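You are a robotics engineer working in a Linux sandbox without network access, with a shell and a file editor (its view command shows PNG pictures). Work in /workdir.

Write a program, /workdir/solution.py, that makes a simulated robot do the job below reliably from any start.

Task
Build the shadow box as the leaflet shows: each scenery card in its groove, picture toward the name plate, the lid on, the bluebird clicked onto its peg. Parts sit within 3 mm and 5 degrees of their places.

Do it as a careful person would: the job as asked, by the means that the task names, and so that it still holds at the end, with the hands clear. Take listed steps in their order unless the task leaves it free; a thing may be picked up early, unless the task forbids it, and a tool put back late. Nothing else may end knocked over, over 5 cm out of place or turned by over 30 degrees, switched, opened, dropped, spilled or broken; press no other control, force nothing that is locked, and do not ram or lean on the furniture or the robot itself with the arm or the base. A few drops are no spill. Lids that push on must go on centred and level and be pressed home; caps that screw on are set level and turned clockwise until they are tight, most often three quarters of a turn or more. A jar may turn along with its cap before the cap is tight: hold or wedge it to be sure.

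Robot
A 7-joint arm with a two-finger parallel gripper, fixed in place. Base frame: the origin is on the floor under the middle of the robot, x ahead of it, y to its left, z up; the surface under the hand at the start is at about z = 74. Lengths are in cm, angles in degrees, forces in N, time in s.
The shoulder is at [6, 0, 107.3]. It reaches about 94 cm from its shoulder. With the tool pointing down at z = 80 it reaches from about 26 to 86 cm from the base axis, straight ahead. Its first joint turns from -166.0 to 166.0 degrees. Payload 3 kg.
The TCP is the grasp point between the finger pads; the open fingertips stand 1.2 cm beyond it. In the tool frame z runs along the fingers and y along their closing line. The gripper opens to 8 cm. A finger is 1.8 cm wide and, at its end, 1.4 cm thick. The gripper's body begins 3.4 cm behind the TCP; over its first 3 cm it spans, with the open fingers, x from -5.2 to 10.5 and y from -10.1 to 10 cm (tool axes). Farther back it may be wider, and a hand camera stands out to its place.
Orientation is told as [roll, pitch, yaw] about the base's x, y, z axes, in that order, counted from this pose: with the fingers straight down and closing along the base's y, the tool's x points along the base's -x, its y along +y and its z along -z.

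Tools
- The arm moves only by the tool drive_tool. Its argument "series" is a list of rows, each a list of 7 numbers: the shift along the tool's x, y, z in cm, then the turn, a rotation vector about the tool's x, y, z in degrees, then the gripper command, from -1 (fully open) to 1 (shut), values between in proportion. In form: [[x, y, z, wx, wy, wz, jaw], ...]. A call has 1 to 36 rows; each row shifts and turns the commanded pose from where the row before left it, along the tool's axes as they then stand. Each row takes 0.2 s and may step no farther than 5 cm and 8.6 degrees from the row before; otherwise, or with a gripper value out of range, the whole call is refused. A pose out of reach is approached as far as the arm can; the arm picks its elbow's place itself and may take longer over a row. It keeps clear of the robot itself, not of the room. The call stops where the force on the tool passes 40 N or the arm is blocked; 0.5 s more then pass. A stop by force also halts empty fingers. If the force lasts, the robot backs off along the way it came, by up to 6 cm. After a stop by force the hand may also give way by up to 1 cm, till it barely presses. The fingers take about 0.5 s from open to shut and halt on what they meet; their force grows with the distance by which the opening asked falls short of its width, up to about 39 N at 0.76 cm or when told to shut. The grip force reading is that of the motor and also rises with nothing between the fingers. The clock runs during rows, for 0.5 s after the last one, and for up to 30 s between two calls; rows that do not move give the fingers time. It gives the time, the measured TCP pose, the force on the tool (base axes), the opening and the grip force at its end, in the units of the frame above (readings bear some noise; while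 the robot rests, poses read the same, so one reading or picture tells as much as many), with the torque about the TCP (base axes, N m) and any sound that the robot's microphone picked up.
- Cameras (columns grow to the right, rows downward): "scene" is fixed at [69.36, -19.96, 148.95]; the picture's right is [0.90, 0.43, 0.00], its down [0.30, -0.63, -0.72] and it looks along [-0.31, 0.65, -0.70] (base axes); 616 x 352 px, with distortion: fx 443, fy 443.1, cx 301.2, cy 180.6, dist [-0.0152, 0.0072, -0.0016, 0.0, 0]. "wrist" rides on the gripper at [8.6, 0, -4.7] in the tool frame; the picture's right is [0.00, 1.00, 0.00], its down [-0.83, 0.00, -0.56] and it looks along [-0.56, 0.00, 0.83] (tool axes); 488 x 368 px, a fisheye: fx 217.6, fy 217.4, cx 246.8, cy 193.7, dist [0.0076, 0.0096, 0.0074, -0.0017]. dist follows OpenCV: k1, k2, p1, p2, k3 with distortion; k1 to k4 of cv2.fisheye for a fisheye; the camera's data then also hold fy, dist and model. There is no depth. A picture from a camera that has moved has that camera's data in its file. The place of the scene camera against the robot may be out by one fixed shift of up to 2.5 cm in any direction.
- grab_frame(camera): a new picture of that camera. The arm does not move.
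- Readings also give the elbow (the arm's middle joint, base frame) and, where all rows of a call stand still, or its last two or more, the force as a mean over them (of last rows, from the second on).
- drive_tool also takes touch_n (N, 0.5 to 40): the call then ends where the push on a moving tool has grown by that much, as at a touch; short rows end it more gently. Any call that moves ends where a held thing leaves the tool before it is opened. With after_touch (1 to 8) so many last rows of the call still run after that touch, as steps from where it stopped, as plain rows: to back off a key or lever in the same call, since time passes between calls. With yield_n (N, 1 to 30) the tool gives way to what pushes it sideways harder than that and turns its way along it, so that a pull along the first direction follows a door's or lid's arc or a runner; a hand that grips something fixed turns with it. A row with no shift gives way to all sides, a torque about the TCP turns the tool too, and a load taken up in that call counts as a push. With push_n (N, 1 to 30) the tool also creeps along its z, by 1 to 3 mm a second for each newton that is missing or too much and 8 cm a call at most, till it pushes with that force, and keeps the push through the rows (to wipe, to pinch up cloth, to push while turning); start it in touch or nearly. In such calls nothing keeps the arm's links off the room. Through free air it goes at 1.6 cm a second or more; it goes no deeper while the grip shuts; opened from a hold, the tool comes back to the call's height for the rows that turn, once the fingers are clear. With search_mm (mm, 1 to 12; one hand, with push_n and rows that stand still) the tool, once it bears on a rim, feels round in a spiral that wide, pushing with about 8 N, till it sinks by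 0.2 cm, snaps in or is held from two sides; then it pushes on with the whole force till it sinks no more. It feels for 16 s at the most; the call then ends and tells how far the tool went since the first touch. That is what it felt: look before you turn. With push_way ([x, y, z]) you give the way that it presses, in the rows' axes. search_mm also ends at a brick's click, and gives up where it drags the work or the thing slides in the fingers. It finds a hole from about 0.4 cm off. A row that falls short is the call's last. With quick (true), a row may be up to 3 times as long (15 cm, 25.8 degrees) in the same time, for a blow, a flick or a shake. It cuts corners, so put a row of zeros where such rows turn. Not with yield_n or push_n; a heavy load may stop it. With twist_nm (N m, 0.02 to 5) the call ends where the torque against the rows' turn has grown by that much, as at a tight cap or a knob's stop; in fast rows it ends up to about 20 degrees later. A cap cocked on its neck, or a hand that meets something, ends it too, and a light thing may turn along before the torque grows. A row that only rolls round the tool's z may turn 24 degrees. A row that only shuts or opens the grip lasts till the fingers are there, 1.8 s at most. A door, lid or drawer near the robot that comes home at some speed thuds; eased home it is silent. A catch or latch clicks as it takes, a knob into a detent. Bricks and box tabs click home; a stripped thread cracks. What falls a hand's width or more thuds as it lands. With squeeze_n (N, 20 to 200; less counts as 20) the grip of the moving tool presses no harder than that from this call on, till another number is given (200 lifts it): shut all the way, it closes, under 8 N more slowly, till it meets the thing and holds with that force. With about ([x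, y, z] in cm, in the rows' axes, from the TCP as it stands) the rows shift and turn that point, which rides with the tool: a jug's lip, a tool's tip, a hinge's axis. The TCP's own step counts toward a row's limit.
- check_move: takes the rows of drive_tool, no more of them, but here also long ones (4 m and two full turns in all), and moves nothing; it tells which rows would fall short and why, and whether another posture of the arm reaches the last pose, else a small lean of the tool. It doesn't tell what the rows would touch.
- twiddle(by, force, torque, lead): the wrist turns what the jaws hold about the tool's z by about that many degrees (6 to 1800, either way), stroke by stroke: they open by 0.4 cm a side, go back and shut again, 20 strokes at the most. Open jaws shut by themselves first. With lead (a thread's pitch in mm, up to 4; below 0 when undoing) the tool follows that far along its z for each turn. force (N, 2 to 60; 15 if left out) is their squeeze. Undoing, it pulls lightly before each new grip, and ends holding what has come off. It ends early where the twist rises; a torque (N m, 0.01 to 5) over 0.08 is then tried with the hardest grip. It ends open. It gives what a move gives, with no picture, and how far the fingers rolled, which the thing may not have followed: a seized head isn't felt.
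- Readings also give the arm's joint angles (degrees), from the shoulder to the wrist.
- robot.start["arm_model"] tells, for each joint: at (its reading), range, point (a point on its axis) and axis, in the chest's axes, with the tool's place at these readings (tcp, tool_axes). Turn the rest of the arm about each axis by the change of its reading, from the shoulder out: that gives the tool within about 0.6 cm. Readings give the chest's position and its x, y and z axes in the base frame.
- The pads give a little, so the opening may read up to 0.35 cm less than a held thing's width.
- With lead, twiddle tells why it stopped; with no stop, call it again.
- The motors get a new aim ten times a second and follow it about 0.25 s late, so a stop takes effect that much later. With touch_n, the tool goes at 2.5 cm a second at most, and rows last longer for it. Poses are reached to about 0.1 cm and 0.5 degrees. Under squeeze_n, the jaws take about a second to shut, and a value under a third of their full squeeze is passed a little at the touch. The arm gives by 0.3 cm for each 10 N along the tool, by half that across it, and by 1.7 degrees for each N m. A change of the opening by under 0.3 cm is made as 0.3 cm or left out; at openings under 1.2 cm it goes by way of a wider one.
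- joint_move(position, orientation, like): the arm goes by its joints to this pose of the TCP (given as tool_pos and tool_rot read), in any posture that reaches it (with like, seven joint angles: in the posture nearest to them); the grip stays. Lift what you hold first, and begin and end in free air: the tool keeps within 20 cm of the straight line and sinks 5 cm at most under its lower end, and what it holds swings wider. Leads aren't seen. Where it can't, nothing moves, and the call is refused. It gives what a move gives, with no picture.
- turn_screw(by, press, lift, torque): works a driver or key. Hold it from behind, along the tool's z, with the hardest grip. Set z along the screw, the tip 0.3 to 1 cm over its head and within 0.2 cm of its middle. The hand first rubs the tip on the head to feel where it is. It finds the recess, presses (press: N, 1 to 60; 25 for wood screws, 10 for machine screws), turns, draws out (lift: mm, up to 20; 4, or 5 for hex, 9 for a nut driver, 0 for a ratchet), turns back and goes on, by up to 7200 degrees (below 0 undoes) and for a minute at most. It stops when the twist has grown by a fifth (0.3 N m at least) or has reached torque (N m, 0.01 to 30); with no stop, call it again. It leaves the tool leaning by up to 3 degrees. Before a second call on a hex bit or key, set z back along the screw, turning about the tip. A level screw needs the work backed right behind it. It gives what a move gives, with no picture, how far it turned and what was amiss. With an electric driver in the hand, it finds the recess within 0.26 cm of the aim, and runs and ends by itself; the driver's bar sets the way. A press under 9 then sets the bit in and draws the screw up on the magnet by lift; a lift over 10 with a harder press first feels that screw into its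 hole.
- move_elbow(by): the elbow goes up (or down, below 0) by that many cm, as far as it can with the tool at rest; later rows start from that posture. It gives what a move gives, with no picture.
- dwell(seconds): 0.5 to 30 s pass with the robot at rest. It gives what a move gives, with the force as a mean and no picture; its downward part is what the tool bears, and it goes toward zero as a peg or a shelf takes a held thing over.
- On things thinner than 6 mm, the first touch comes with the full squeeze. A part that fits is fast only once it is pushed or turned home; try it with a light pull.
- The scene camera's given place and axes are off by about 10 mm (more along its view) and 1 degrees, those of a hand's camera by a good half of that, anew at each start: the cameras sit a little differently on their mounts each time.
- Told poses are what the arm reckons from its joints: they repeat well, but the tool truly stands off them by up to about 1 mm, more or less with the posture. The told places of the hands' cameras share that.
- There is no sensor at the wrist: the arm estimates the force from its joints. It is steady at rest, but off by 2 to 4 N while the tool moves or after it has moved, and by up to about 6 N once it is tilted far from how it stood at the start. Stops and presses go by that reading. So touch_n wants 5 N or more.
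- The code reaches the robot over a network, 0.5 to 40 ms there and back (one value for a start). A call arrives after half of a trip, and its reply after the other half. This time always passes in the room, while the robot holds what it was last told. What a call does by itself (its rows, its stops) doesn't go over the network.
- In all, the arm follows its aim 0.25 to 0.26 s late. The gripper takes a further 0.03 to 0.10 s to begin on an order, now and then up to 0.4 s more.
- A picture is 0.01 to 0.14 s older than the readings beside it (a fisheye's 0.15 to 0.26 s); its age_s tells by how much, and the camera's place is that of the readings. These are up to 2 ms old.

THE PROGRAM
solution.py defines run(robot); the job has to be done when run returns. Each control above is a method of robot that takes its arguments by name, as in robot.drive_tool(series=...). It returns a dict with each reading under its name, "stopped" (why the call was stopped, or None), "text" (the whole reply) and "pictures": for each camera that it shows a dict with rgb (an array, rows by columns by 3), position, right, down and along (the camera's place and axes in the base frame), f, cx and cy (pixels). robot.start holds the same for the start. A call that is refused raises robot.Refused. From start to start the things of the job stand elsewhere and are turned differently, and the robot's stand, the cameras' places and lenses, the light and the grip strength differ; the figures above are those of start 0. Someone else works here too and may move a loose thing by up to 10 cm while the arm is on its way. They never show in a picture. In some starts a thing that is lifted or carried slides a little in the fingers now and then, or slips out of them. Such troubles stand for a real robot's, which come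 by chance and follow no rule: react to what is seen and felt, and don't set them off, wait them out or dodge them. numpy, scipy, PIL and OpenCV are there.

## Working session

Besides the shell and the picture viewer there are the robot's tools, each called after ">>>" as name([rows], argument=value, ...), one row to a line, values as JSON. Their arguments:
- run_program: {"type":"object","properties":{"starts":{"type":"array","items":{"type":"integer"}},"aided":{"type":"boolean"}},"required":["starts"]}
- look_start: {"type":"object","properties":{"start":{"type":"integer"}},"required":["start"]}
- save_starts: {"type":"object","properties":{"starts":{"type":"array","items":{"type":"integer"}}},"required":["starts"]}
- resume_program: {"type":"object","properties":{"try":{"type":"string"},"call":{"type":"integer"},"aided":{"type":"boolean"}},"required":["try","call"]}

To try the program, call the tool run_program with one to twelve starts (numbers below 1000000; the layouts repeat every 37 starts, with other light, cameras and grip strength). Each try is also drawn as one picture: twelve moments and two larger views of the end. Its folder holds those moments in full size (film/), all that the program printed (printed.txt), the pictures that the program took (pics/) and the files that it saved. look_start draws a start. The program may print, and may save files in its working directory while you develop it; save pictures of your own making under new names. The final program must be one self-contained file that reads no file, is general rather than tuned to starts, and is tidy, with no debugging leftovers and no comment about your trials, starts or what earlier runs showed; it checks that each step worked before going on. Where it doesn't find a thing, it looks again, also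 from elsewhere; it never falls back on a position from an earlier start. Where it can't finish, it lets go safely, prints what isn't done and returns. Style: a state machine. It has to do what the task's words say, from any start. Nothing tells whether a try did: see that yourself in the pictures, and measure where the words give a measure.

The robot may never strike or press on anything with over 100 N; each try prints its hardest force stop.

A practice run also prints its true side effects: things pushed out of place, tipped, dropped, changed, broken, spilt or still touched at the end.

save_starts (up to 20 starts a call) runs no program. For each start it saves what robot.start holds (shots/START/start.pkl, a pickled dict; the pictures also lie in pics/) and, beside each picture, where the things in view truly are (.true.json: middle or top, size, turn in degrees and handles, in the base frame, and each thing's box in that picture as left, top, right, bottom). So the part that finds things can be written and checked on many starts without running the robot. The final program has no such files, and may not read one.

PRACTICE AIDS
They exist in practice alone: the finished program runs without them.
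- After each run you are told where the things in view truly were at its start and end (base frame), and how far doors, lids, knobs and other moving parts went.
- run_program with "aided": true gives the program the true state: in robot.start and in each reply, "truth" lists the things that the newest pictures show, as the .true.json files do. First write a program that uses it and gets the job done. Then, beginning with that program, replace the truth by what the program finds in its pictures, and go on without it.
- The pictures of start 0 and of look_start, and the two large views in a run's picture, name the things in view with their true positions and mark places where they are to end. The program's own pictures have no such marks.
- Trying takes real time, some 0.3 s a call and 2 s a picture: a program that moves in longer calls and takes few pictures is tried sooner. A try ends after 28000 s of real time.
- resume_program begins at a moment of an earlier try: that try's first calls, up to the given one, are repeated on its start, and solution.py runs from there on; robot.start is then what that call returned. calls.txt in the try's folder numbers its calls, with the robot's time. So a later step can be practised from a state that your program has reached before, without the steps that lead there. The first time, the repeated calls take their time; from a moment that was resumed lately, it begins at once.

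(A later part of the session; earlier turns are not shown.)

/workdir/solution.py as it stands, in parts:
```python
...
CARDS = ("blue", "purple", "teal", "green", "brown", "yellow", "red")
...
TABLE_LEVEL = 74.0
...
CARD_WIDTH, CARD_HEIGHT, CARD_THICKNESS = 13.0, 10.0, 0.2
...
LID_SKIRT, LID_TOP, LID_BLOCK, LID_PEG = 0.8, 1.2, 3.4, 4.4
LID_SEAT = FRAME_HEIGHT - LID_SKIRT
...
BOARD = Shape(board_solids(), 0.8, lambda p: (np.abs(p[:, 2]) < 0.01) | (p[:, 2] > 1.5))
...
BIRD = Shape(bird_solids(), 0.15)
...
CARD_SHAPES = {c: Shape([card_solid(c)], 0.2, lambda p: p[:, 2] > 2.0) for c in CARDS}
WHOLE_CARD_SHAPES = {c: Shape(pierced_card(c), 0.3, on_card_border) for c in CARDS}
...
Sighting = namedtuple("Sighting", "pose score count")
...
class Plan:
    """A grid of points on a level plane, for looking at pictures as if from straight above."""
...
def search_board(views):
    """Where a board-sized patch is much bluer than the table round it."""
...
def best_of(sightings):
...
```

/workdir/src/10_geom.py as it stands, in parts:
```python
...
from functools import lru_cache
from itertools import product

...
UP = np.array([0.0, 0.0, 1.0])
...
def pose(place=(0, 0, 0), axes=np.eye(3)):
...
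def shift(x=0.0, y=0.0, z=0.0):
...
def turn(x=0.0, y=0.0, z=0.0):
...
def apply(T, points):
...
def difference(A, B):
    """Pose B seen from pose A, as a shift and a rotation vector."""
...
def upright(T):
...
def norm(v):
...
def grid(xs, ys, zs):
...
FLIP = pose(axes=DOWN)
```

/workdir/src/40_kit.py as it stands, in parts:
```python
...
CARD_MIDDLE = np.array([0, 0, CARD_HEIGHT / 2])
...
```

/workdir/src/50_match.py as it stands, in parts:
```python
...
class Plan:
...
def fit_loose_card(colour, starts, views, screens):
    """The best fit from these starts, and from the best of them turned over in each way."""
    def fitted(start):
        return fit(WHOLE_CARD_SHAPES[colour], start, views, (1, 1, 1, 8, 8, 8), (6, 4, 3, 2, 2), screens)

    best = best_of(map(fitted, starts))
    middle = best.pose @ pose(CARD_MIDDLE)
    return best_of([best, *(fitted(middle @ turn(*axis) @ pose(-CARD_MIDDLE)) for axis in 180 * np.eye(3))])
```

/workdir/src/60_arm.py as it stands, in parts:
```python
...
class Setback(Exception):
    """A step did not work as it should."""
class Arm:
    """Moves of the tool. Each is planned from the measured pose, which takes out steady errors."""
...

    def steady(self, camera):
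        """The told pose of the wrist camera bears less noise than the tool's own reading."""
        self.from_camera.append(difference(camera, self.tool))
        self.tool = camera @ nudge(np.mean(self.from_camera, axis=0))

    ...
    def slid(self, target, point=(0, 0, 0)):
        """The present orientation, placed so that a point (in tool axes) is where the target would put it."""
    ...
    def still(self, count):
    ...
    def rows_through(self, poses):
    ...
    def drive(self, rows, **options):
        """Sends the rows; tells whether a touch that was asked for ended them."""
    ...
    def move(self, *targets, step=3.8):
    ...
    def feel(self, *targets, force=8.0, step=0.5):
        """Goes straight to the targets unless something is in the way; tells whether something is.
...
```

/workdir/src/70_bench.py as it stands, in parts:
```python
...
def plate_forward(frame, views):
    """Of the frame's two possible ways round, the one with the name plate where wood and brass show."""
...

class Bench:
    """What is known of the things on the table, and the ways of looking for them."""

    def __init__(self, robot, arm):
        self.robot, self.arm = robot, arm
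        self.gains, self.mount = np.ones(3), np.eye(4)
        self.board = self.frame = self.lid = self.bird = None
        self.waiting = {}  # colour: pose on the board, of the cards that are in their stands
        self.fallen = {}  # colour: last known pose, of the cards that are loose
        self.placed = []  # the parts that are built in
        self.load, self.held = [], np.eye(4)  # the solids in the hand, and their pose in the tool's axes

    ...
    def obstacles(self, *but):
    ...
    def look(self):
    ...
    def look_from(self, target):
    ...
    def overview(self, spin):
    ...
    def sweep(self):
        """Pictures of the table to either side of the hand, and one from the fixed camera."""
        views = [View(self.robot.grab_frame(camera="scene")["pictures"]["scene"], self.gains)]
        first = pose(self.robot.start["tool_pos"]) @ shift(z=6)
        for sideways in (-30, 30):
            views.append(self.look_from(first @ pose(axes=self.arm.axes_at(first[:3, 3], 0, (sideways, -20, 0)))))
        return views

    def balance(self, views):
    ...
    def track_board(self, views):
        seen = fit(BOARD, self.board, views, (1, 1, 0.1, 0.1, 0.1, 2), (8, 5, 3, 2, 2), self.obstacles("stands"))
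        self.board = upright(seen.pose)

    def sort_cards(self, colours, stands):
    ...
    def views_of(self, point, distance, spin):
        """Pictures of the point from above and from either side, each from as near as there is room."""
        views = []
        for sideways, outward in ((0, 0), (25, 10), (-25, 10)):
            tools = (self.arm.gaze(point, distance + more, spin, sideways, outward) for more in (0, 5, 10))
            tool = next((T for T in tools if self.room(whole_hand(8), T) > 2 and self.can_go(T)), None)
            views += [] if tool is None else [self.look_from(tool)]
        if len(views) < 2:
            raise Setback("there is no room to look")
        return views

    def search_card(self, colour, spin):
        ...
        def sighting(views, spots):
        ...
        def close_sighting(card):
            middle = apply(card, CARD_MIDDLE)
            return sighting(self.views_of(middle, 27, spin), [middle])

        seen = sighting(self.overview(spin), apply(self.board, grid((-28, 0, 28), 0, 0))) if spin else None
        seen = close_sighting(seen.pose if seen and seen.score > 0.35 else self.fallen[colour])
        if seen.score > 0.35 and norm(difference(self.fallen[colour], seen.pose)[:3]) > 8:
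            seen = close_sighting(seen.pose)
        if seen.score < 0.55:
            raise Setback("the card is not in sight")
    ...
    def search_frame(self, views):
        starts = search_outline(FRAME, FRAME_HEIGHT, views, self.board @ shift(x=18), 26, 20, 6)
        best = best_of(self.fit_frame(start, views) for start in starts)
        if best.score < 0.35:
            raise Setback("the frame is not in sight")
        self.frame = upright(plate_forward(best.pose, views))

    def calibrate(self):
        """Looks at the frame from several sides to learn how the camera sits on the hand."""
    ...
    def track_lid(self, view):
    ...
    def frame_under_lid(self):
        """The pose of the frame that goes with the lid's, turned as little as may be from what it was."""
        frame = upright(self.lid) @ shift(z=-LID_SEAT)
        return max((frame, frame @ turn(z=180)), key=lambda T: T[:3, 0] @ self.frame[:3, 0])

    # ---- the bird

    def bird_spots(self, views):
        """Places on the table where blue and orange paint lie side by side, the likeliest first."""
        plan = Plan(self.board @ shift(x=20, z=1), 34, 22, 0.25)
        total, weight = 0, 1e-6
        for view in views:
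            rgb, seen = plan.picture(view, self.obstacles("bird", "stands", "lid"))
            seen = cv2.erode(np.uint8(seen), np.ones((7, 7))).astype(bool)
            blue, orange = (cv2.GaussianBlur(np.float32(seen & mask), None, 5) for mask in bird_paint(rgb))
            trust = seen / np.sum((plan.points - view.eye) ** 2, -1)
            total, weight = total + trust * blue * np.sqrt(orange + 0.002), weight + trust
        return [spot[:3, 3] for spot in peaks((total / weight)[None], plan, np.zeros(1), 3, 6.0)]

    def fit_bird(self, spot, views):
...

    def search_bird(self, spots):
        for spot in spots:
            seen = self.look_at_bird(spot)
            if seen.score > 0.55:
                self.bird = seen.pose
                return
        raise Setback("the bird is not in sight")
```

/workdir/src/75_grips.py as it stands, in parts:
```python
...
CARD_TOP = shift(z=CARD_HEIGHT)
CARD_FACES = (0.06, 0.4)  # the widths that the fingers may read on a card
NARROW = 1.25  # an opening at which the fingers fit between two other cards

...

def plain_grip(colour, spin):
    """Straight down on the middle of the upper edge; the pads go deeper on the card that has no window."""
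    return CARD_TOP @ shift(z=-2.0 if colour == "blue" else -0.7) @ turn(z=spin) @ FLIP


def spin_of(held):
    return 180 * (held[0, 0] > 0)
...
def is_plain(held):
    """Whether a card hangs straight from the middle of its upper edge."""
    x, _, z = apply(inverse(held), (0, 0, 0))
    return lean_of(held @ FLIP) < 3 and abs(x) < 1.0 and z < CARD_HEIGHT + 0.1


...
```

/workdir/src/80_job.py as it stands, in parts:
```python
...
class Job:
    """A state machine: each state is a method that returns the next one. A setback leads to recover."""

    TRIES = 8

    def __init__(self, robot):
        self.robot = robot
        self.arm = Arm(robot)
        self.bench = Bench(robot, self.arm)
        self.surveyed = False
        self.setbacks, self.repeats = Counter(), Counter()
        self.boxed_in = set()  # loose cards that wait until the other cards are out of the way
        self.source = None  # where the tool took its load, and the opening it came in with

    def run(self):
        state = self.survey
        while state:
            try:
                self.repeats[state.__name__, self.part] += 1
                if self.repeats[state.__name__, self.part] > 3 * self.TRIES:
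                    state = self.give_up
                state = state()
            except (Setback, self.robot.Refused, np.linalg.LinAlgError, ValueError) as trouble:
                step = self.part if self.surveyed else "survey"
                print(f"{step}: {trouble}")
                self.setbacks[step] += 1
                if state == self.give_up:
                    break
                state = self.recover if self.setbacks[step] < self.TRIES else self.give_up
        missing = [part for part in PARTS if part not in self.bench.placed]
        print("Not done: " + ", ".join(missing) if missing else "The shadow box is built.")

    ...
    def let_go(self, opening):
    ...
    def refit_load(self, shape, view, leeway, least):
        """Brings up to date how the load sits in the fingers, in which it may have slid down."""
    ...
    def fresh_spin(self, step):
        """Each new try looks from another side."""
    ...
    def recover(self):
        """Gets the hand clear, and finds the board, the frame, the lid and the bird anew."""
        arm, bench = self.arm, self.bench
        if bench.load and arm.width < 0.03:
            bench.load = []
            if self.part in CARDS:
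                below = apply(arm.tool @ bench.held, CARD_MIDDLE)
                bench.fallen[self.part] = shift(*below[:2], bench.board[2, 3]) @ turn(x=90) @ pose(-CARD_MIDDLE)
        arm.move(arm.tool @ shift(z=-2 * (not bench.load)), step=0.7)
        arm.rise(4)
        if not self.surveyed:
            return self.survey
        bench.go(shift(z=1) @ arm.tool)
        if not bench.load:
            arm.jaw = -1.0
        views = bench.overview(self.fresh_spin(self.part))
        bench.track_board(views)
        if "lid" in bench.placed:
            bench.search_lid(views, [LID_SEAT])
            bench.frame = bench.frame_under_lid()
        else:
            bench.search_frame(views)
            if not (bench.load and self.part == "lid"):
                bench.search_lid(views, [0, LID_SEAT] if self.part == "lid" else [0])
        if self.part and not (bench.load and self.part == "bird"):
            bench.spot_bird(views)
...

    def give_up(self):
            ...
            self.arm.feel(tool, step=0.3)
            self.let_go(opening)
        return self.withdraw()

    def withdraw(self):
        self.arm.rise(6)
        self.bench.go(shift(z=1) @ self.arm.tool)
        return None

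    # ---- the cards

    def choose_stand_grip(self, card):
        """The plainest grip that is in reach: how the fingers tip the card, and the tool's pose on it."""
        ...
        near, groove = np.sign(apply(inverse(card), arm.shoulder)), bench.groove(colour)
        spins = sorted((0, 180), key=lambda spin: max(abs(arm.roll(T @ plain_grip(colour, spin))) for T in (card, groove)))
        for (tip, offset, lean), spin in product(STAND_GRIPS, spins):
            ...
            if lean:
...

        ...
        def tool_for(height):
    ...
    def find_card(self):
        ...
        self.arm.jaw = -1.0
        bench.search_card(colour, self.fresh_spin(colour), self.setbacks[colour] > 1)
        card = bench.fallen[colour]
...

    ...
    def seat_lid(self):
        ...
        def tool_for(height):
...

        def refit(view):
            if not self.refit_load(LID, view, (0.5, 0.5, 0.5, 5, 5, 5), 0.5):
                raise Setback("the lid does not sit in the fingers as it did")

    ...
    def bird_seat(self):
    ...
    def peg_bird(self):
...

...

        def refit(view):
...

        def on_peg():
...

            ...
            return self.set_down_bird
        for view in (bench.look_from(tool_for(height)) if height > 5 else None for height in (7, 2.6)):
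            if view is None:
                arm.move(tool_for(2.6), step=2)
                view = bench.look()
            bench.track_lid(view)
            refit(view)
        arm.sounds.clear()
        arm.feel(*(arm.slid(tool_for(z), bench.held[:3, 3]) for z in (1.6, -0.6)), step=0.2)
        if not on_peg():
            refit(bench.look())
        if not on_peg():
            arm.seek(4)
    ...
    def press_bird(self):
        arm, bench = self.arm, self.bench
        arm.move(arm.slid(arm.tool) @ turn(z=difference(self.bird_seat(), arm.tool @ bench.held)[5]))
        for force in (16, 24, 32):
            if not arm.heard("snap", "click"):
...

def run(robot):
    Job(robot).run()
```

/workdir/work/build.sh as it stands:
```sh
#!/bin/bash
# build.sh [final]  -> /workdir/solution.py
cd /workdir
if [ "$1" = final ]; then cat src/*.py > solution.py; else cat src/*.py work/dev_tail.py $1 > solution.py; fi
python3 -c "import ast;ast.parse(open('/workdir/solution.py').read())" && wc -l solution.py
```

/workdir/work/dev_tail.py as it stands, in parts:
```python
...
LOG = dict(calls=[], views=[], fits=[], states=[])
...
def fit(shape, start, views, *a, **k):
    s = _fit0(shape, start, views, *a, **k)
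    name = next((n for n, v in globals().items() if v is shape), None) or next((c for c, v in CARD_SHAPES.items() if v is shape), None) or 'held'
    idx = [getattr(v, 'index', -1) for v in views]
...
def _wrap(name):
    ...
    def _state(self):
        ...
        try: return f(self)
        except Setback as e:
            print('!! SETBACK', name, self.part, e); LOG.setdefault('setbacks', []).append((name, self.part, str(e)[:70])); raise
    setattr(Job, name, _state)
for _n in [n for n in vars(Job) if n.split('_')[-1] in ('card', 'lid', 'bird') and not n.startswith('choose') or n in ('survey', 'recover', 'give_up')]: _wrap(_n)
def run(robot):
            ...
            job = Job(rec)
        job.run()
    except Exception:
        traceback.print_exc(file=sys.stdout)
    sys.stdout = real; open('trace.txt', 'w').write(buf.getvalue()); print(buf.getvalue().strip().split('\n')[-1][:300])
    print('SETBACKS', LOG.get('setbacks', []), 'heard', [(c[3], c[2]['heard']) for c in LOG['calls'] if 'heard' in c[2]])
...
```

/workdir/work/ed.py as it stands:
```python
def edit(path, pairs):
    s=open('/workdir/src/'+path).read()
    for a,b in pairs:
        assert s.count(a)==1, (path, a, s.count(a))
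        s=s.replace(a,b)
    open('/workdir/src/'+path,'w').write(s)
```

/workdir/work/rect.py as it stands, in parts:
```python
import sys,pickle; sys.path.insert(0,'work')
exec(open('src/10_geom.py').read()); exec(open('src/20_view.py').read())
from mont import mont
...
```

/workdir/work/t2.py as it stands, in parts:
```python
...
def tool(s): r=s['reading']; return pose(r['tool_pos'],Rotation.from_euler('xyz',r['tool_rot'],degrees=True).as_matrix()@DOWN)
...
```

```bash
cd /workdir/work; cat > e1.py <<'EOF'
from ed import edit
edit('10_geom.py',[("from itertools import product","from itertools import islice, product")])
edit('60_arm.py',[("""    def steady(self, camera):""","""    def heard(self, *words):
        return any(word in sound for word in words for sound in self.sounds)

    def steady(self, camera):""")])
edit('75_grips.py',[('''def plain_grip(colour, spin):
    """Straight down on the middle of the upper edge; the pads go deeper on the card that has no window."""
    return CARD_TOP @ shift(z=-2.0 if colour == "blue" else -0.7) @ turn(z=spin) @ FLIP


''',''),("z < CARD_HEIGHT + 0.1","z < CARD_HEIGHT + 0.6")])
edit('70_bench.py',[
("""        self.placed = []  # the parts""","""        self.leads = []  # where to look for the bird, the likeliest place first
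        self.placed = []  # the parts"""),
("""        seen = fit(BOARD, self.board, views, (1, 1, 0.1, 0.1, 0.1, 2), (8, 5, 3, 2, 2), self.obstacles("stands"))
        self.board = upright(seen.pose)
""","""        def fitted(start):
            return fit(BOARD, start, views, (1, 1, 0.1, 0.1, 0.1, 2), (8, 5, 3, 2, 2), self.obstacles("stands"))

        seen = fitted(self.board)
        if seen.score < 0.3:
            seen = best_of([seen, fitted(turned_like(search_board(views), self.board))])
        self.board = upright(seen.pose)
"""),
("""        if len(views) < 2:
            raise Setback("there is no room to look")
        return views
""","""        return views
"""),
("""            return sighting(self.views_of(middle, 27, spin), [middle])

        seen = sighting(self.overview(spin), apply(self.board, grid((-28, 0, 28), 0, 0))) if spin else None
        seen = close_sighting(seen.pose if seen and seen.score > 0.35 else self.fallen[colour])
        if seen.score > 0.35 and norm(difference(self.fallen[colour], seen.pose)[:3]) > 8:
            seen = close_sighting(seen.pose)
""","""            views = self.views_of(middle, 27, spin)
            return sighting(views, [middle]) if len(views) > 1 else Sighting(card, 0.0, 0)

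        seen = close_sighting(self.fallen[colour])
        if seen.score < 0.35:
            seen = sighting(self.overview(spin), apply(self.board, grid((-28, 0, 28), 0, 0)))
        if seen.score < 0.55 or norm(apply(self.fallen[colour], CARD_MIDDLE) - apply(seen.pose, CARD_MIDDLE)) > 8:
            seen = close_sighting(seen.pose)
"""),
("""        self.frame = upright(plate_forward(best.pose, views))

    def calibrate""","""        self.frame = upright(plate_forward(best.pose, views) if self.frame is None else turned_like(best.pose, self.frame))

    def calibrate"""),
("""        \"\"\"The pose of the frame that goes with the lid's, turned as little as may be from what it was.\"\"\"
        frame = upright(self.lid) @ shift(z=-LID_SEAT)
        return max((frame, frame @ turn(z=180)), key=lambda T: T[:3, 0] @ self.frame[:3, 0])
""","""        return turned_like(upright(self.lid) @ shift(z=-LID_SEAT), self.frame)
"""),
("""class Bench:
""","""def turned_like(place, before):
    \"\"\"Of a pose and its half turn, the one nearer to how the thing stood before.\"\"\"
    return max((place, place @ turn(z=180)), key=lambda T: T[:3, 0] @ before[:3, 0])


class Bench:
"""),
("""    def bird_spots(self, views):
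        \"\"\"Places on the table where blue and orange paint lie side by side, the likeliest first.\"\"\"
        plan = Plan(self.board @ shift(x=20, z=1), 34, 22, 0.25)
""","""    def bird_spots(self, views, plan, count):
        \"\"\"Places on the plan where blue and orange paint lie side by side, the likeliest first.\"\"\"
"""),
("np.zeros(1), 3, 6.0)]\n","""np.zeros(1), count, 6.0)]

    def spot_bird(self, views):
        self.leads = self.bird_spots(views, Plan(self.board @ shift(x=20, z=1), 34, 22, 0.25), 3)
        self.bird = pose(self.leads[0] - UP)
        if "lid" in self.placed:
            self.leads.insert(1, apply(self.lid, (0, 0, LID_BLOCK + 2)))
            self.leads += self.bird_spots(views, Plan(self.lid @ shift(z=LID_TOP + 0.5), 10, 11, 0.25), 1)

    def expect_bird(self, place):
        self.bird, self.leads = place, [apply(place, (0, 0, 2))]
"""),
("""    def search_bird(self, spots):
        for spot in spots:""","""    def search_bird(self):
        for spot in self.leads:"""),
])
s=open('/workdir/src/80_job.py').read()
s=s.replace("plain_grip(colour, ","self.plain_grip(")
open('/workdir/src/80_job.py','w').write(s)
edit('80_job.py',[
("    TRIES = 8\n","    TRIES, STEPS = 8, 100  # for each part\n"),
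("self.setbacks, self.repeats = Counter(), Counter()","self.setbacks, self.steps = Counter(), Counter()"),
("""            try:
                self.repeats[state.__name__, self.part] += 1
                if self.repeats[state.__name__, self.part] > 3 * self.TRIES:
                    state = self.give_up
                state = state()
            except (Setback, self.robot.Refused, np.linalg.LinAlgError, ValueError) as trouble:
                step = self.part if self.surveyed else "survey"
                print(f"{step}: {trouble}")
                self.setbacks[step] += 1
                if state == self.give_up:
                    break
                state = self.recover if self.setbacks[step] < self.TRIES else self.give_up
""","""            task = self.part if self.surveyed else "survey"
            self.steps[task] += 1
            if self.steps[task] == self.STEPS:
                state = self.give_up
            try:
                state = state()
            except (Setback, self.robot.Refused, ValueError) as trouble:
                print(f"{task}: {trouble}")
                self.setbacks[task] += 1
                fallback = self.recover if self.setbacks[task] < self.TRIES else self.give_up
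                state = {self.give_up: self.put_down, self.put_down: None, self.withdraw: None}.get(state, fallback)
"""),
("""            self.let_go(opening)
        return self.withdraw()
""","""            self.let_go(opening)
        return self.withdraw

    def put_down(self):
        \"\"\"Lets go of the load right here, on whatever is under it.\"\"\"
        self.arm.feel(shift(z=TABLE_LEVEL + 2 - self.arm.tool[2, 3]) @ self.arm.tool)
        self.let_go(min(self.arm.width + 2, 8))
        return self.withdraw
"""),
("""    def choose_stand_grip(self, card):""","""    def plain_grip(self, spin):
        \"\"\"Straight down on the middle of the upper edge; deeper on the card that has no window and no neighbour.\"\"\"
        depth = 2.0 if self.part == "blue" and not self.bench.placed else 0.7
        return CARD_TOP @ shift(z=-depth) @ turn(z=spin) @ FLIP

    def choose_stand_grip(self, card):"""),
("self.fresh_spin(colour), self.setbacks[colour] > 1)","self.fresh_spin(colour))"),
("""        def refit(view):
            self.refit_load(BIRD, view, (0.2, 0.02, 0.3, 0.3, 4, 0.3), 0.45)
""","""        def correct(view):
            bench.track_lid(view)
            self.refit_load(BIRD, view, (0.02, 0.02, 0.3, 0.3, 2, 0.3), 0.45)
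"""),
("""        for view in (bench.look_from(tool_for(height)) if height > 5 else None for height in (7, 2.6)):
            if view is None:
                arm.move(tool_for(2.6), step=2)
                view = bench.look()
            bench.track_lid(view)
            refit(view)
""","""        correct(bench.look_from(tool_for(7)))
        arm.move(tool_for(2.6), step=2)
        correct(bench.look())
"""),
("""        if not on_peg():
            refit(bench.look())
""",""),
("""        arm.move(arm.slid(arm.tool) @ turn(z=difference(self.bird_seat(), arm.tool @ bench.held)[5]))
""","""        askew = difference(self.bird_seat(), arm.tool @ bench.held)[5]
        if abs(askew) > 2:
            arm.move(arm.tool @ turn(z=askew))
"""),
])
EOF
python3 e1.py; cat > dev_patch.py <<'EOF'
s=open('/workdir/work/dev_tail.py').read()
s=s.replace("""        except Setback as e:
            print('!! SETBACK', name, self.part, e);""","""        except (Setback, ValueError, self.robot.Refused) as e:
            if not isinstance(e, Setback): traceback.print_exc(file=sys.stdout); e = 'EXC ' + repr(e)
            print('!! SETBACK', name, self.part, e);""")
s=s.replace("and not n.startswith('choose') or n in ('survey', 'recover', 'give_up')]","and not n.startswith('choose') or n in ('survey', 'recover', 'give_up', 'put_down')]")
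s=s.replace("or next((c for c, v in CARD_SHAPES.items() if v is shape), None) or 'held'","or next((c for c, v in CARD_SHAPES.items() if v is shape), None) or next(('whole ' + c for c, v in WHOLE_CARD_SHAPES.items() if v is shape), None) or 'held'")
s=s.replace("def run(robot):\n    import io","""DROPS = {}
_follow0 = Arm.follow
def _follow(self, poses):
    job = LOG.get('job'); f = sys._getframe(1); names = []
    while f: names.append(f.f_code.co_name); f = f.f_back
    if job and job.bench.load and 'go' in names and len(poses) > 4 and DROPS.get(job.part) and names[names.index('go') + 1:][:2] != ['give_up']:
        share = DROPS[job.part].pop(0); k = max(1, int(len(poses) * share))
        print('DROP', job.part, share); self.drive(self.rows_through(poses[:k]) + [[0.] * 6 + [0.2 if job.part in CARDS else -1.]] * 4 + self.still(6)); raise Setback('dropped on purpose')
    return _follow0(self, poses)
Arm.follow = _follow
def run(robot):
    import io""")
s=s.replace("        job.run()\n","        LOG['job'] = job; job.run()\n").replace("    sys.stdout = real;","    LOG.pop('job', None); sys.stdout = real;")
open('/workdir/work/dev_tail.py','w').write(s)
EOF
python3 dev_patch.py; ./build.sh; cd ..; python3 -m pyflakes solution.py 2>&1 | head; awk 'length>120' src/*.py | wc -l
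```

```text
2090 solution.py
python3.13: No module named pyflakes
8
```

```bash
cd /workdir/work; cat > e2.py <<'EOF'
from ed import edit
edit('80_job.py',[("""        self.arm.feel(shift(z=TABLE_LEVEL + 2 - self.arm.tool[2, 3]) @ self.arm.tool)
        self.let_go(min(self.arm.width + 2, 8))
""","""        arm = self.arm
        if arm.width > SHUT:
            arm.feel(shift(z=TABLE_LEVEL + 2 - arm.tool[2, 3]) @ arm.tool)
        self.let_go(min(arm.width + 2, 8))
"""),("arm.width < 0.03","arm.width < SHUT")])
edit('75_grips.py',[("NARROW = 1.25","SHUT = 0.03  # under this width the fingers hold nothing\nNARROW = 1.25")])
EOF
python3 e2.py; cat > x_drop.py <<'EOF'
_run1 = run
def run(robot):
    rng = np.random.default_rng(int(abs(sum(robot.start['tool_pos']) * 1000)))
    for c in rng.choice(CARDS[1:], 3, replace=False): DROPS[str(c)] = [float(rng.uniform(0.25, 0.9))]
    print(DROPS); _run1(robot)
EOF
./build.sh work/x_drop.py
```

```text
2098 solution.py
```

>>> run_program(starts=[2,3,7], aided=true)

```text
start 2: the program ran to its end; ended at 450 s after 238 calls; force stops 0; side effects: none; picture: runs/023_start2/film.png
truly, at the start (base frame, cm): shadow box frame middle [44.0, 49.5, 80.7], turned 55.0 degrees; blue scenery card middle [23.9, 78.0, 79.9], turned -48.0 degrees; purple scenery card middle [24.3, 56.8, 79.9], turned -48.0 degrees; teal scenery card middle [13.5, 68.7, 79.9], turned -48.0 degrees; green scenery card middle [34.7, 66.2, 79.9], turned -48.0 degrees; brown scenery card middle [18.9, 52.0, 79.9], turned -48.0 degrees; yellow scenery card middle [18.8, 73.4, 79.9], turned -48.0 degrees; red scenery card middle [29.3, 61.3, 79.9], turned -48.0 degrees; shadow box lid middle [54.8, 31.1, 77.1], turned -48.0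 degrees; wooden bluebird middle [66.1, 18.1, 75.9], turned -114.0 degrees; shadow box project board middle [39.2, 45.4, 75.2], turned -48.0 degrees
truly, at the end (base frame, cm): shadow box frame middle [43.1, 48.5, 80.7], turned 56.0 degrees; blue scenery card middle [36.4, 52.9, 81.5], turned 56.0 degrees; purple scenery card middle [30.1, 57.2, 79.8], turned -46.0 degrees; teal scenery card middle [12.1, 66.9, 79.9], turned -46.0 degrees; green scenery card middle [33.3, 65.0, 79.9], turned -46.0 degrees; brown scenery card middle [18.0, 50.5, 79.9], turned -46.0 degrees; yellow scenery card middle [17.2, 71.7, 79.9], turned -46.0 degrees; red scenery card middle [28.6, 60.0, 79.9], turned -46.0 degrees; shadow box lid middle [54.3, 30.5, 77.1], turned -46.0 degrees; wooden bluebird middle [66.0, 17.8, 75.9], turned -113.0 degrees; shadow box project board middle [38.4, 44.3, 75.2], turned -46.0 degrees; shadow box leaflet middle [64.5, 67.5, 87.3], turned -39.0 degrees
{'green': [0.4833580049364905], 'purple': [0.4461992568412616], 'yellow': [0.6702927993705219]}
Not done: purple, teal, green, brown, yellow, red, lid, bird
SETBACKS [('slot_card', 'purple', 'dropped on purpose'), ('lift_card', 'purple', 'the fingers did not get hold'), ('find_card', 'purple', 'the card is not in sight'), ('lift_card', 'purple', 'the fingers did not get hold'), ('lift_card', 'purple', 'the fingers did not get hold'), ('lift_card', 'purple', 'the fingers did not get hold'), ('lift_card', 'purple', 'the fingers did not get hold'), ('lift_card', 'purple', 'the fingers did not get hold')] heard [('slot_card', 'thud')]
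cpu 56 s, calls 238, views 62

start 3: the program ran to its end; ended at 416 s after 285 calls; force stops 0; side effects: none; picture: runs/023_start3/film.png
truly, at the start (base frame, cm): shadow box frame middle [46.4, 38.5, 80.7], turned -40.0 degrees; blue scenery card middle [28.4, 78.0, 79.9], turned -45.0 degrees; purple scenery card middle [29.8, 56.8, 79.9], turned -45.0 degrees; teal scenery card middle [18.5, 68.1, 79.9], turned -45.0 degrees; green scenery card middle [39.7, 66.6, 79.9], turned -45.0 degrees; brown scenery card middle [24.7, 51.7, 79.9], turned -45.0 degrees; yellow scenery card middle [23.5, 73.0, 79.9], turned -45.0 degrees; red scenery card middle [34.6, 61.6, 79.9], turned -45.0 degrees; shadow box lid middle [55.9, 19.6, 77.1], turned -134.0 degrees; wooden bluebird middle [72.7, 16.2, 75.9], turned 170.0 degrees; shadow box project board middle [45.3, 46.1, 75.2], turned -45.0 degrees
truly, at the end (base frame, cm): shadow box frame middle [46.4, 38.5, 80.7], turned -40.0 degrees; blue scenery card middle [51.6, 44.7, 81.5], turned -40.0 degrees; purple scenery card middle [50.1, 42.8, 81.5], turned -40.0 degrees; teal scenery card middle [48.6, 41.0, 81.5], turned -40.0 degrees; green scenery card middle [39.8, 66.7, 79.9], turned -45.0 degrees; brown scenery card middle [24.7, 51.7, 79.9], turned -45.0 degrees; yellow scenery card middle [23.5, 73.0, 79.9], turned -45.0 degrees; red scenery card middle [34.6, 61.5, 79.9], turned -45.0 degrees; shadow box lid middle [55.9, 19.6, 77.1], turned -134.0 degrees; wooden bluebird middle [72.7, 16.2, 75.9], turned 170.0 degrees; shadow box leaflet middle [69.0, 62.7, 87.3], turned -42.0 degrees; shadow box project board middle [45.3, 46.1, 75.2], turned -45.0 degrees
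{'brown': [0.6664385418976223], 'green': [0.3344179565219656], 'red': [0.6577730999376783]}
Not done: green, brown, yellow, red, lid, bird
SETBACKS [('slot_card', 'green', 'dropped on purpose'), ('find_card', 'green', 'the card is not in sight'), ('find_card', 'green', 'the card is not in sight'), ('find_card', 'green', 'the card is not in sight'), ('find_card', 'green', 'the card is not in sight'), ('find_card', 'green', 'the card is not in sight'), ('find_card', 'green', 'the card is not in sight'), ('find_card', 'green', 'the card is not in sight')] heard [('slot_card', 'thud')]
cpu 70 s, calls 285, views 90

start 7: the program ran to its end; ended at 1086 s after 747 calls; force stops 0; side effects: none; picture: runs/023_start7/film.png
truly, at the start (base frame, cm): shadow box frame middle [43.3, 42.0, 80.7], turned -45.0 degrees; blue scenery card middle [25.8, 73.4, 79.9], turned -45.0 degrees; purple scenery card middle [27.3, 52.1, 79.9], turned -45.0 degrees; teal scenery card middle [15.9, 63.4, 79.9], turned -45.0 degrees; green scenery card middle [37.1, 62.1, 79.9], turned -45.0 degrees; brown scenery card middle [22.2, 47.1, 79.9], turned -45.0 degrees; yellow scenery card middle [20.9, 68.4, 79.9], turned -45.0 degrees; red scenery card middle [32.1, 57.0, 79.9], turned -45.0 degrees; shadow box lid middle [56.0, 26.9, 77.1], turned -44.0 degrees; wooden bluebird middle [59.6, 10.5, 75.9], turned -138.0 degrees
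truly, at the end (base frame, cm): shadow box frame middle [44.9, 42.8, 80.7], turned -46.0 degrees; blue scenery card middle [50.7, 48.4, 81.5], turned -46.0 degrees; purple scenery card middle [49.0, 46.7, 81.5], turned 134.0 degrees; teal scenery card middle [47.3, 45.0, 81.5], turned -46.0 degrees; green scenery card middle [45.6, 43.4, 81.5], turned -46.0 degrees; brown scenery card middle [43.8, 41.7, 81.5], turned -46.0 degrees; yellow scenery card middle [42.1, 40.1, 81.5], turned -46.0 degrees; red scenery card middle [42.9, 41.0, 86.7], turned 134.0 degrees; shadow box lid middle [57.1, 27.5, 77.1], turned -46.0 degrees; wooden bluebird middle [60.3, 11.0, 75.9], turned -140.0 degrees; shadow box project board middle [44.4, 42.5, 75.2], turned -46.0 degrees; shadow box leaflet middle [70.5, 54.8, 87.3], turned -48.0 degrees
{'purple': [0.3483624169403216], 'brown': [0.311964037144393], 'red': [0.42576958324519265]}
Not done: purple, red, lid, bird
SETBACKS [('slot_card', 'purple', 'dropped on purpose'), ('lift_card', 'purple', 'the fingers did not get hold'), ('lay_card', 'purple', 'the frame is not where it was'), ('check_card', 'purple', 'the card is not in its groove'), ('slot_card', 'brown', 'dropped on purpose'), ('pinch_card', 'brown', 'the fingers met something'), ('pinch_card', 'brown', 'the fingers met something'), ('pinch_card', 'brown', 'the fingers met something'), ('pinch_card', 'brown', 'the fingers met something'), ('pinch_card', 'brown', 'the fingers met something'), ('pick_card', 'yellow', 'the card is out of reach'), ('slot_card', 'red', 'dropped on purpose'), ('pinch_card', 'red', 'the fingers did not get hold'), ('pinch_card', 'red', 'the fingers did not get hold'), ('pinch_card', 'red', 'the fingers did not get hold'), ('pinch_card', 'red',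 'the fingers did not get hold'), ('pinch_card', 'red', 'the fingers did not get hold'), ('find_card', 'red', 'the card is not in sight'), ('pinch_card', 'red', 'the fingers did not get hold')] heard [('slot_card', 'thud'), ('slot_card', 'thud')]
cpu 135 s, calls 747, views 171
```

```bash
cd /workdir; awk '/DROP/{f=1} f' runs/023_start2/trace.txt | grep -v "fit \(FRAME\|LID\|BOARD\)" | awk '/fit whole/{n++; if ($NF+0>0 && $(NF-2)<0.5) next} {print}' | cut -c1-230 | head -90
```

```text
DROP purple 0.4461992568412616
#56 105s slot_card 19r  p[27.88, 54.61, 98.69] r[-0.3, 0.0, 162.5] F[-1.2, -0.7, -1.7] w0.0 q7 -92.7  HEARD thud
!! SETBACK slot_card purple dropped on purpose
purple: dropped on purpose
== [8] recover purple @56
#57 107s recover 5r  p[27.87, 54.61, 100.63] r[-0.3, 0.0, 162.5] F[-1.2, 0.4, -1.3] w0.0 q7 -92.9  
#58 108s rise<recover 6r  p[27.88, 54.59, 104.72] r[-0.3, 0.0, 162.5] F[-0.7, -1.4, -1.4] w0.0 q7 -93.2  
#59 110s recover 3r  p[27.87, 54.59, 105.66] r[-0.3, 0.0, 162.5] F[0.1, -0.1, -1.8] w0.0 q7 -93.3  
#60 112s overview<recover 9r  p[23.99, 60.84, 105.75] r[0.0, 0.1, 121.6] F[0.3, -0.5, -0.9] w7.99 q7 -47.0  
#62 114s overview<recover 10r  p[39.8, 41.04, 105.89] r[-0.2, -0.2, 98.9] F[-0.5, 0.4, -0.4] w7.99 q7 -48.2  
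#64 117s overview<recover 10r  p[55.28, 22.03, 105.9] r[0.3, 0.3, 72.5] F[-1.8, 0.6, -0.5] w7.99 q7 -48.3  
== [9] find_card purple @65
#66 check_move manages<can_go<views_of every row is in reach
#67 124s views_of<close_sighting<search_card 15r  p[28.26, 54.09, 95.19] r[-0.4, 0.3, 112.9] F[-0.1, -0.8, -0.1] w7.99 q7 -44.4  
#69 check_move manages<can_go<views_of every row is in reach
#70 126s views_of<close_sighting<search_card 7r  p[34.91, 47.63, 93.05] r[11.2, -24.5, 110.9] F[-1.4, 1.8, -0.2] w7.99 q7 -88.1  
#72 check_move manages<can_go<views_of every row is in reach
#73 129s views_of<close_sighting<search_card 10r  p[18.82, 54.11, 93.42] r[-24.9, 10.2, 110.6] F[0.4, -0.8, -1.5] w7.99 q7 -1.4  
  fit whole purple v[20, 21, 22] fitted<fit_loose_card<sighting at [28.99 56.77 74.81] yaw -47.44 lean 21.97 moved [-0.08 -0.02 -0.28 -2.6  -0.39  0.41] score 0.85 n 496
  fit whole purple v[20, 21, 22] fitted<fit_loose_card<sighting at [28.99 56.77 74.81] yaw -47.44 lean 21.96 moved [-0.13  0.24 -0.59 -2.72 -0.06  0.08] score 0.85 n 496
  fit whole purple v[20, 21, 22] fitted<fit_loose_card<sighting at [28.99 56.77 74.81] yaw -47.46 lean 21.97 moved [ 0.    0.08 -0.22 -1.17  0.57  2.13] score 0.85 n 495
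  fit whole purple v[20, 21, 22] fitted<fit_loose_card<sighting at [31.87 59.26 84.18] yaw 132.16 lean 157.09 moved [-0.02  0.03 -0.12  0.94  0.22  0.32] score 0.59 n 562
== [10] lift_card purple @74
#75 check_move manages<can_go<choose_face_grip every row is in reach
#76 137s lift_card 26r  p[32.04, 59.44, 88.28] r[-7.0, 0.5, -47.3] F[0.0, 0.8, 0.3] w2.4 q7 105.3  
#77 139s feel<lift_card 8r {'touch_n': 8.0} p[31.71, 59.11, 84.3] r[-7.1, 0.5, -47.3] F[-0.6, 0.6, 0.7] w2.4 q7 104.7  
#78 146s grip<lift_card 7r {'squeeze_n': 20} p[31.78, 59.21, 84.68] r[-6.8, 0.8, -47.7] F[0.4, -0.3, 5.6] w0.48 q7 105.0  
#79 148s lift_card 8r  p[29.97, 57.48, 84.9] r[-6.7, 0.2, -46.9] F[4.0, 5.3, -6.2] w0.53 q7 105.4  
#80 149s grip<shut_on<lift_card 5r {'squeeze_n': 200} p[30.04, 57.54, 85.08] r[-6.5, 0.2, -46.9] F[3.2, 4.1, -4.5] w0.48 q7 105.6  
#81 152s grip<shut_on<lift_card 5r {'squeeze_n': 200} p[30.1, 57.65, 85.07] r[-5.9, 0.4, -46.5] F[-1.0, 0.9, -0.9] w2.45 q7 105.1  
!! SETBACK lift_card purple the fingers did not get hold
purple: the fingers did not get hold
== [11] recover purple @81
#82 153s recover 5r  p[30.04, 57.57, 87.17] r[-7.2, 0.0, -47.3] F[-1.2, 0.0, -1.6] w2.45 q7 106.4  
#83 155s rise<recover 6r  p[30.13, 57.6, 91.16] r[-7.2, 0.0, -47.3] F[-0.4, 0.1, -0.8] w2.45 q7 107.3  
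#84 156s recover 4r  p[30.13, 57.6, 92.14] r[-7.2, 0.0, -47.3] F[-1.6, 0.0, -1.9] w2.45 q7 107.5  
#85 164s overview<recover 36r  p[25.52, 66.73, 105.45] r[-0.2, -0.5, -155.3] F[-0.4, 0.4, -1.2] w7.99 q7 -124.3  
#86 165s overview<recover 3r  p[25.44, 66.95, 105.86] r[-0.2, -0.2, -148.8] F[0.1, 0.0, -0.7] w7.99 q7 -130.2  
#88 168s overview<recover 10r  p[43.5, 46.22, 105.72] r[-0.2, 0.0, -170.6] F[-1.5, 0.6, -0.6] w7.99 q7 -136.1  
#90 170s overview<recover 10r  p[60.77, 24.85, 105.87] r[0.3, -0.1, 162.0] F[-0.9, 1.2, 0.0] w7.99 q7 -136.5  
== [12] find_card purple @91
#92 check_move manages<can_go<views_of every row is in reach
#93 178s views_of<close_sighting<search_card 15r  p[30.97, 58.24, 100.1] r[0.2, 0.0, -157.9] F[-0.7, -0.3, -0.5] w7.99 q7 -129.1  
#95 check_move manages<can_go<views_of every row is in reach
#96 180s views_of<close_sighting<search_card 7r  p[37.7, 51.83, 97.86] r[-25.1, -10.2, -155.4] F[-0.5, 0.5, -0.5] w7.99 q7 -165.3  
#98 check_move manages<can_go<views_of every row is in reach
#99 182s views_of<close_sighting<search_card 10r  p[21.65, 58.48, 98.17] r[11.3, 24.5, -155.3] F[1.2, -0.5, -1.6] w7.99 q7 -95.1  
#101 check_move manages<can_go<views_of every row is in reach
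#102 187s views_of<close_sighting<search_card 7r  p[30.89, 58.55, 99.17] r[0.0, 0.0, -157.4] F[0.1, 1.7, 0.1] w7.99 q7 -128.9  
#104 check_move manages<can_go<views_of every row is in reach
#105 189s views_of<close_sighting<search_card 7r  p[37.55, 52.21, 96.78] r[-25.0, -10.0, -155.6] F[-1.4, 1.3, 0.4] w7.99 q7 -164.3  
#107 check_move manages<can_go<views_of every row is in reach
#108 191s views_of<close_sighting<search_card 10r  p[21.54, 58.75, 97.19] r[11.6, 24.5, -154.9] F[0.5, -0.4, -1.2] w7.99 q7 -94.4  
!! SETBACK find_card purple the card is not in sight
purple: the card is not in sight
== [13] recover purple @109
#110 195s recover 5r  p[20.66, 58.81, 98.96] r[11.5, 24.5, -154.9] F[1.2, 0.4, -2.4] w7.99 q7 -95.3  
#111 197s rise<recover 6r  p[20.68, 58.83, 102.99] r[11.5, 24.5, -154.9] F[-0.2, -1.9, -2.8] w7.99 q7 -98.9  
#112 198s recover 3r  p[20.69, 58.79, 103.97] r[11.5, 24.5, -154.9] F[0.1, -1.3, -1.7] w7.99 q7 -99.8  
#113 204s overview<recover 28r  p[16.77, 60.89, 105.83] r[0.1, 0.1, 31.9] F[0.6, -0.9, -1.9] w7.99 q7 50.9  
#115 206s overview<recover 9r  p[34.03, 43.8, 105.88] r[-0.3, 0.0, 8.8] F[-0.4, 0.1, -1.5] w7.99 q7 48.3  
#117 209s overview<recover 10r  p[52.16, 26.94, 105.75] r[0.0, 0.0, -18.0] F[-0.9, 1.2, -0.6] w7.99 q7 48.4  
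== [14] find_card purple @118
#119 check_move manages<can_go<views_of every row is in reach
#120 216s views_of<close_sighting<search_card 14r  p[29.67, 57.9, 100.2] r[0.1, 0.2, 22.0] F[-0.8, -1.0, -0.8] w7.99 q7 47.5  
#122 check_move manages<can_go<views_of every row is in reach
#123 218s views_of<close_sighting<search_card 7r  p[36.45, 51.26, 98.17] r[25.1, 9.8, 24.5] F[-0.4, 1.0, -0.5] w7.99 q7 10.1  
#125 check_move manages<can_go<views_of every row is in reach
#126 221s views_of<close_sighting<search_card 10r  p[20.5, 57.87, 97.6] r[-11.6, -24.2, 24.8] F[-0.2, -1.1, -0.7] w7.99 q7 83.5  
  fit whole purple v[35, 36, 37] fitted<fit_loose_card<sighting at [29.39 56.8  74.81] yaw -46.09 lean 6.36 moved [ 0.12 -0.11 -0.22 -0.59 -1.96 -1.91] score 0.88 n 826
  fit whole purple v[35, 36, 37] fitted<fit_loose_card<sighting at [29.39 56.79 74.81] yaw -46.09 lean 6.36 moved [ 0.32 -0.13 -0.48 -1.4  -2.09  0.35] score 0.87 n 826
  fit whole purple v[35, 36, 37] fitted<fit_loose_card<sighting at [29.39 56.79 74.81] yaw -46.09 lean 6.36 moved [-0.41 -0.05 -0.28 -0.72  3.69  1.7 ] score 0.88 n 826
  fit whole purple v[35, 36, 37] fitted<fit_loose_card<sighting at [29.39 56.79 74.81] yaw -46.09 lean 6.36 moved [ 0.22  0.01 -0.36 -0.38 -2.98 -1.7 ] score 0.88 n 826
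  fit whole purple v[35, 36, 37] fitted<fit_loose_card<sighting at [29.38 56.8  74.81] yaw -46.09 lean 6.36 moved [ 0.29 -0.08 -0.17 -0.07 -1.51  0.31] score 0.88 n 826
  fit whole purple v[35, 36, 37] fitted<fit_loose_card<sighting at [29.39 56.79 74.81] yaw -46.09 lean 6.36 moved [ 0.02 -0.13 -0.23 -1.33 -0.2  -0.94] score 0.87 n 826
  fit whole purple v[35, 36, 37] fitted<fit_loose_card<sighting at [30.16 57.58 84.79] yaw 133.94 lean 173.57 moved [-0.   -0.01 -0.05  0.07  0.08 -0.04] score 0.70 n 942
  fit whole purple v[35, 36, 37] fitted<fit_loose_card<sighting at [29.35 56.82 74.73] yaw 134.07 lean 6.65 moved [ 0.05  0.   -0.08  0.3  -0.27  0.19] score 0.50 n 867
== [15] lift_card purple @127
#128 check_move manages<can_go<choose_face_grip every row is in reach
#129 227s lift_card 14r  p[30.42, 57.94, 88.2] r[-6.2, -0.4, -46.0] F[-0.4, -0.6, -0.3] w2.42 q7 112.3  
#130 229s feel<lift_card 9r {'touch_n': 8.0} p[30.08, 57.47, 84.23] r[-6.5, 0.0, -46.0] F[-1.1, 0.1, 0.8] w2.42 q7 112.0  
#131 236s grip<lift_card 7r {'squeeze_n': 20} p[30.21, 57.61, 84.31] r[-5.6, -0.1, -46.1] F[1.4, 2.5, -0.5] w0.55 q7 112.3  
#132 237s lift_card 3r  p[30.11, 57.5, 84.63] r[-6.5, 0.0, -46.1] F[2.8, 2.9, -1.8] w0.55 q7 111.9  
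#133 239s grip<shut_on<lift_card 5r {'squeeze_n': 200} p[30.18, 57.6, 84.64] r[-6.3, -0.2, -46.0] F[2.4, 3.4, -2.3] w0.5 q7 112.2  
#134 242s grip<shut_on<lift_card 5r {'squeeze_n': 200} p[30.35, 57.72, 84.62] r[-5.5, 0.0, -46.1] F[-0.9, -0.5, -0.6] w2.38 q7 112.2  
!! SETBACK lift_card purple the fingers did not get hold
purple: the fingers did not get hold
== [16] recover purple @134
#135 243s recover 5r  p[30.21, 57.61, 86.61] r[-7.0, 0.2, -46.2] F[-0.3, -0.1, -1.8] w2.38 q7 111.8  
#136 245s rise<recover 6r  p[30.18, 57.6, 90.62] r[-7.0, 0.1, -46.2] F[0.5, 0.0, -0.4] w2.38 q7 111.9  
```

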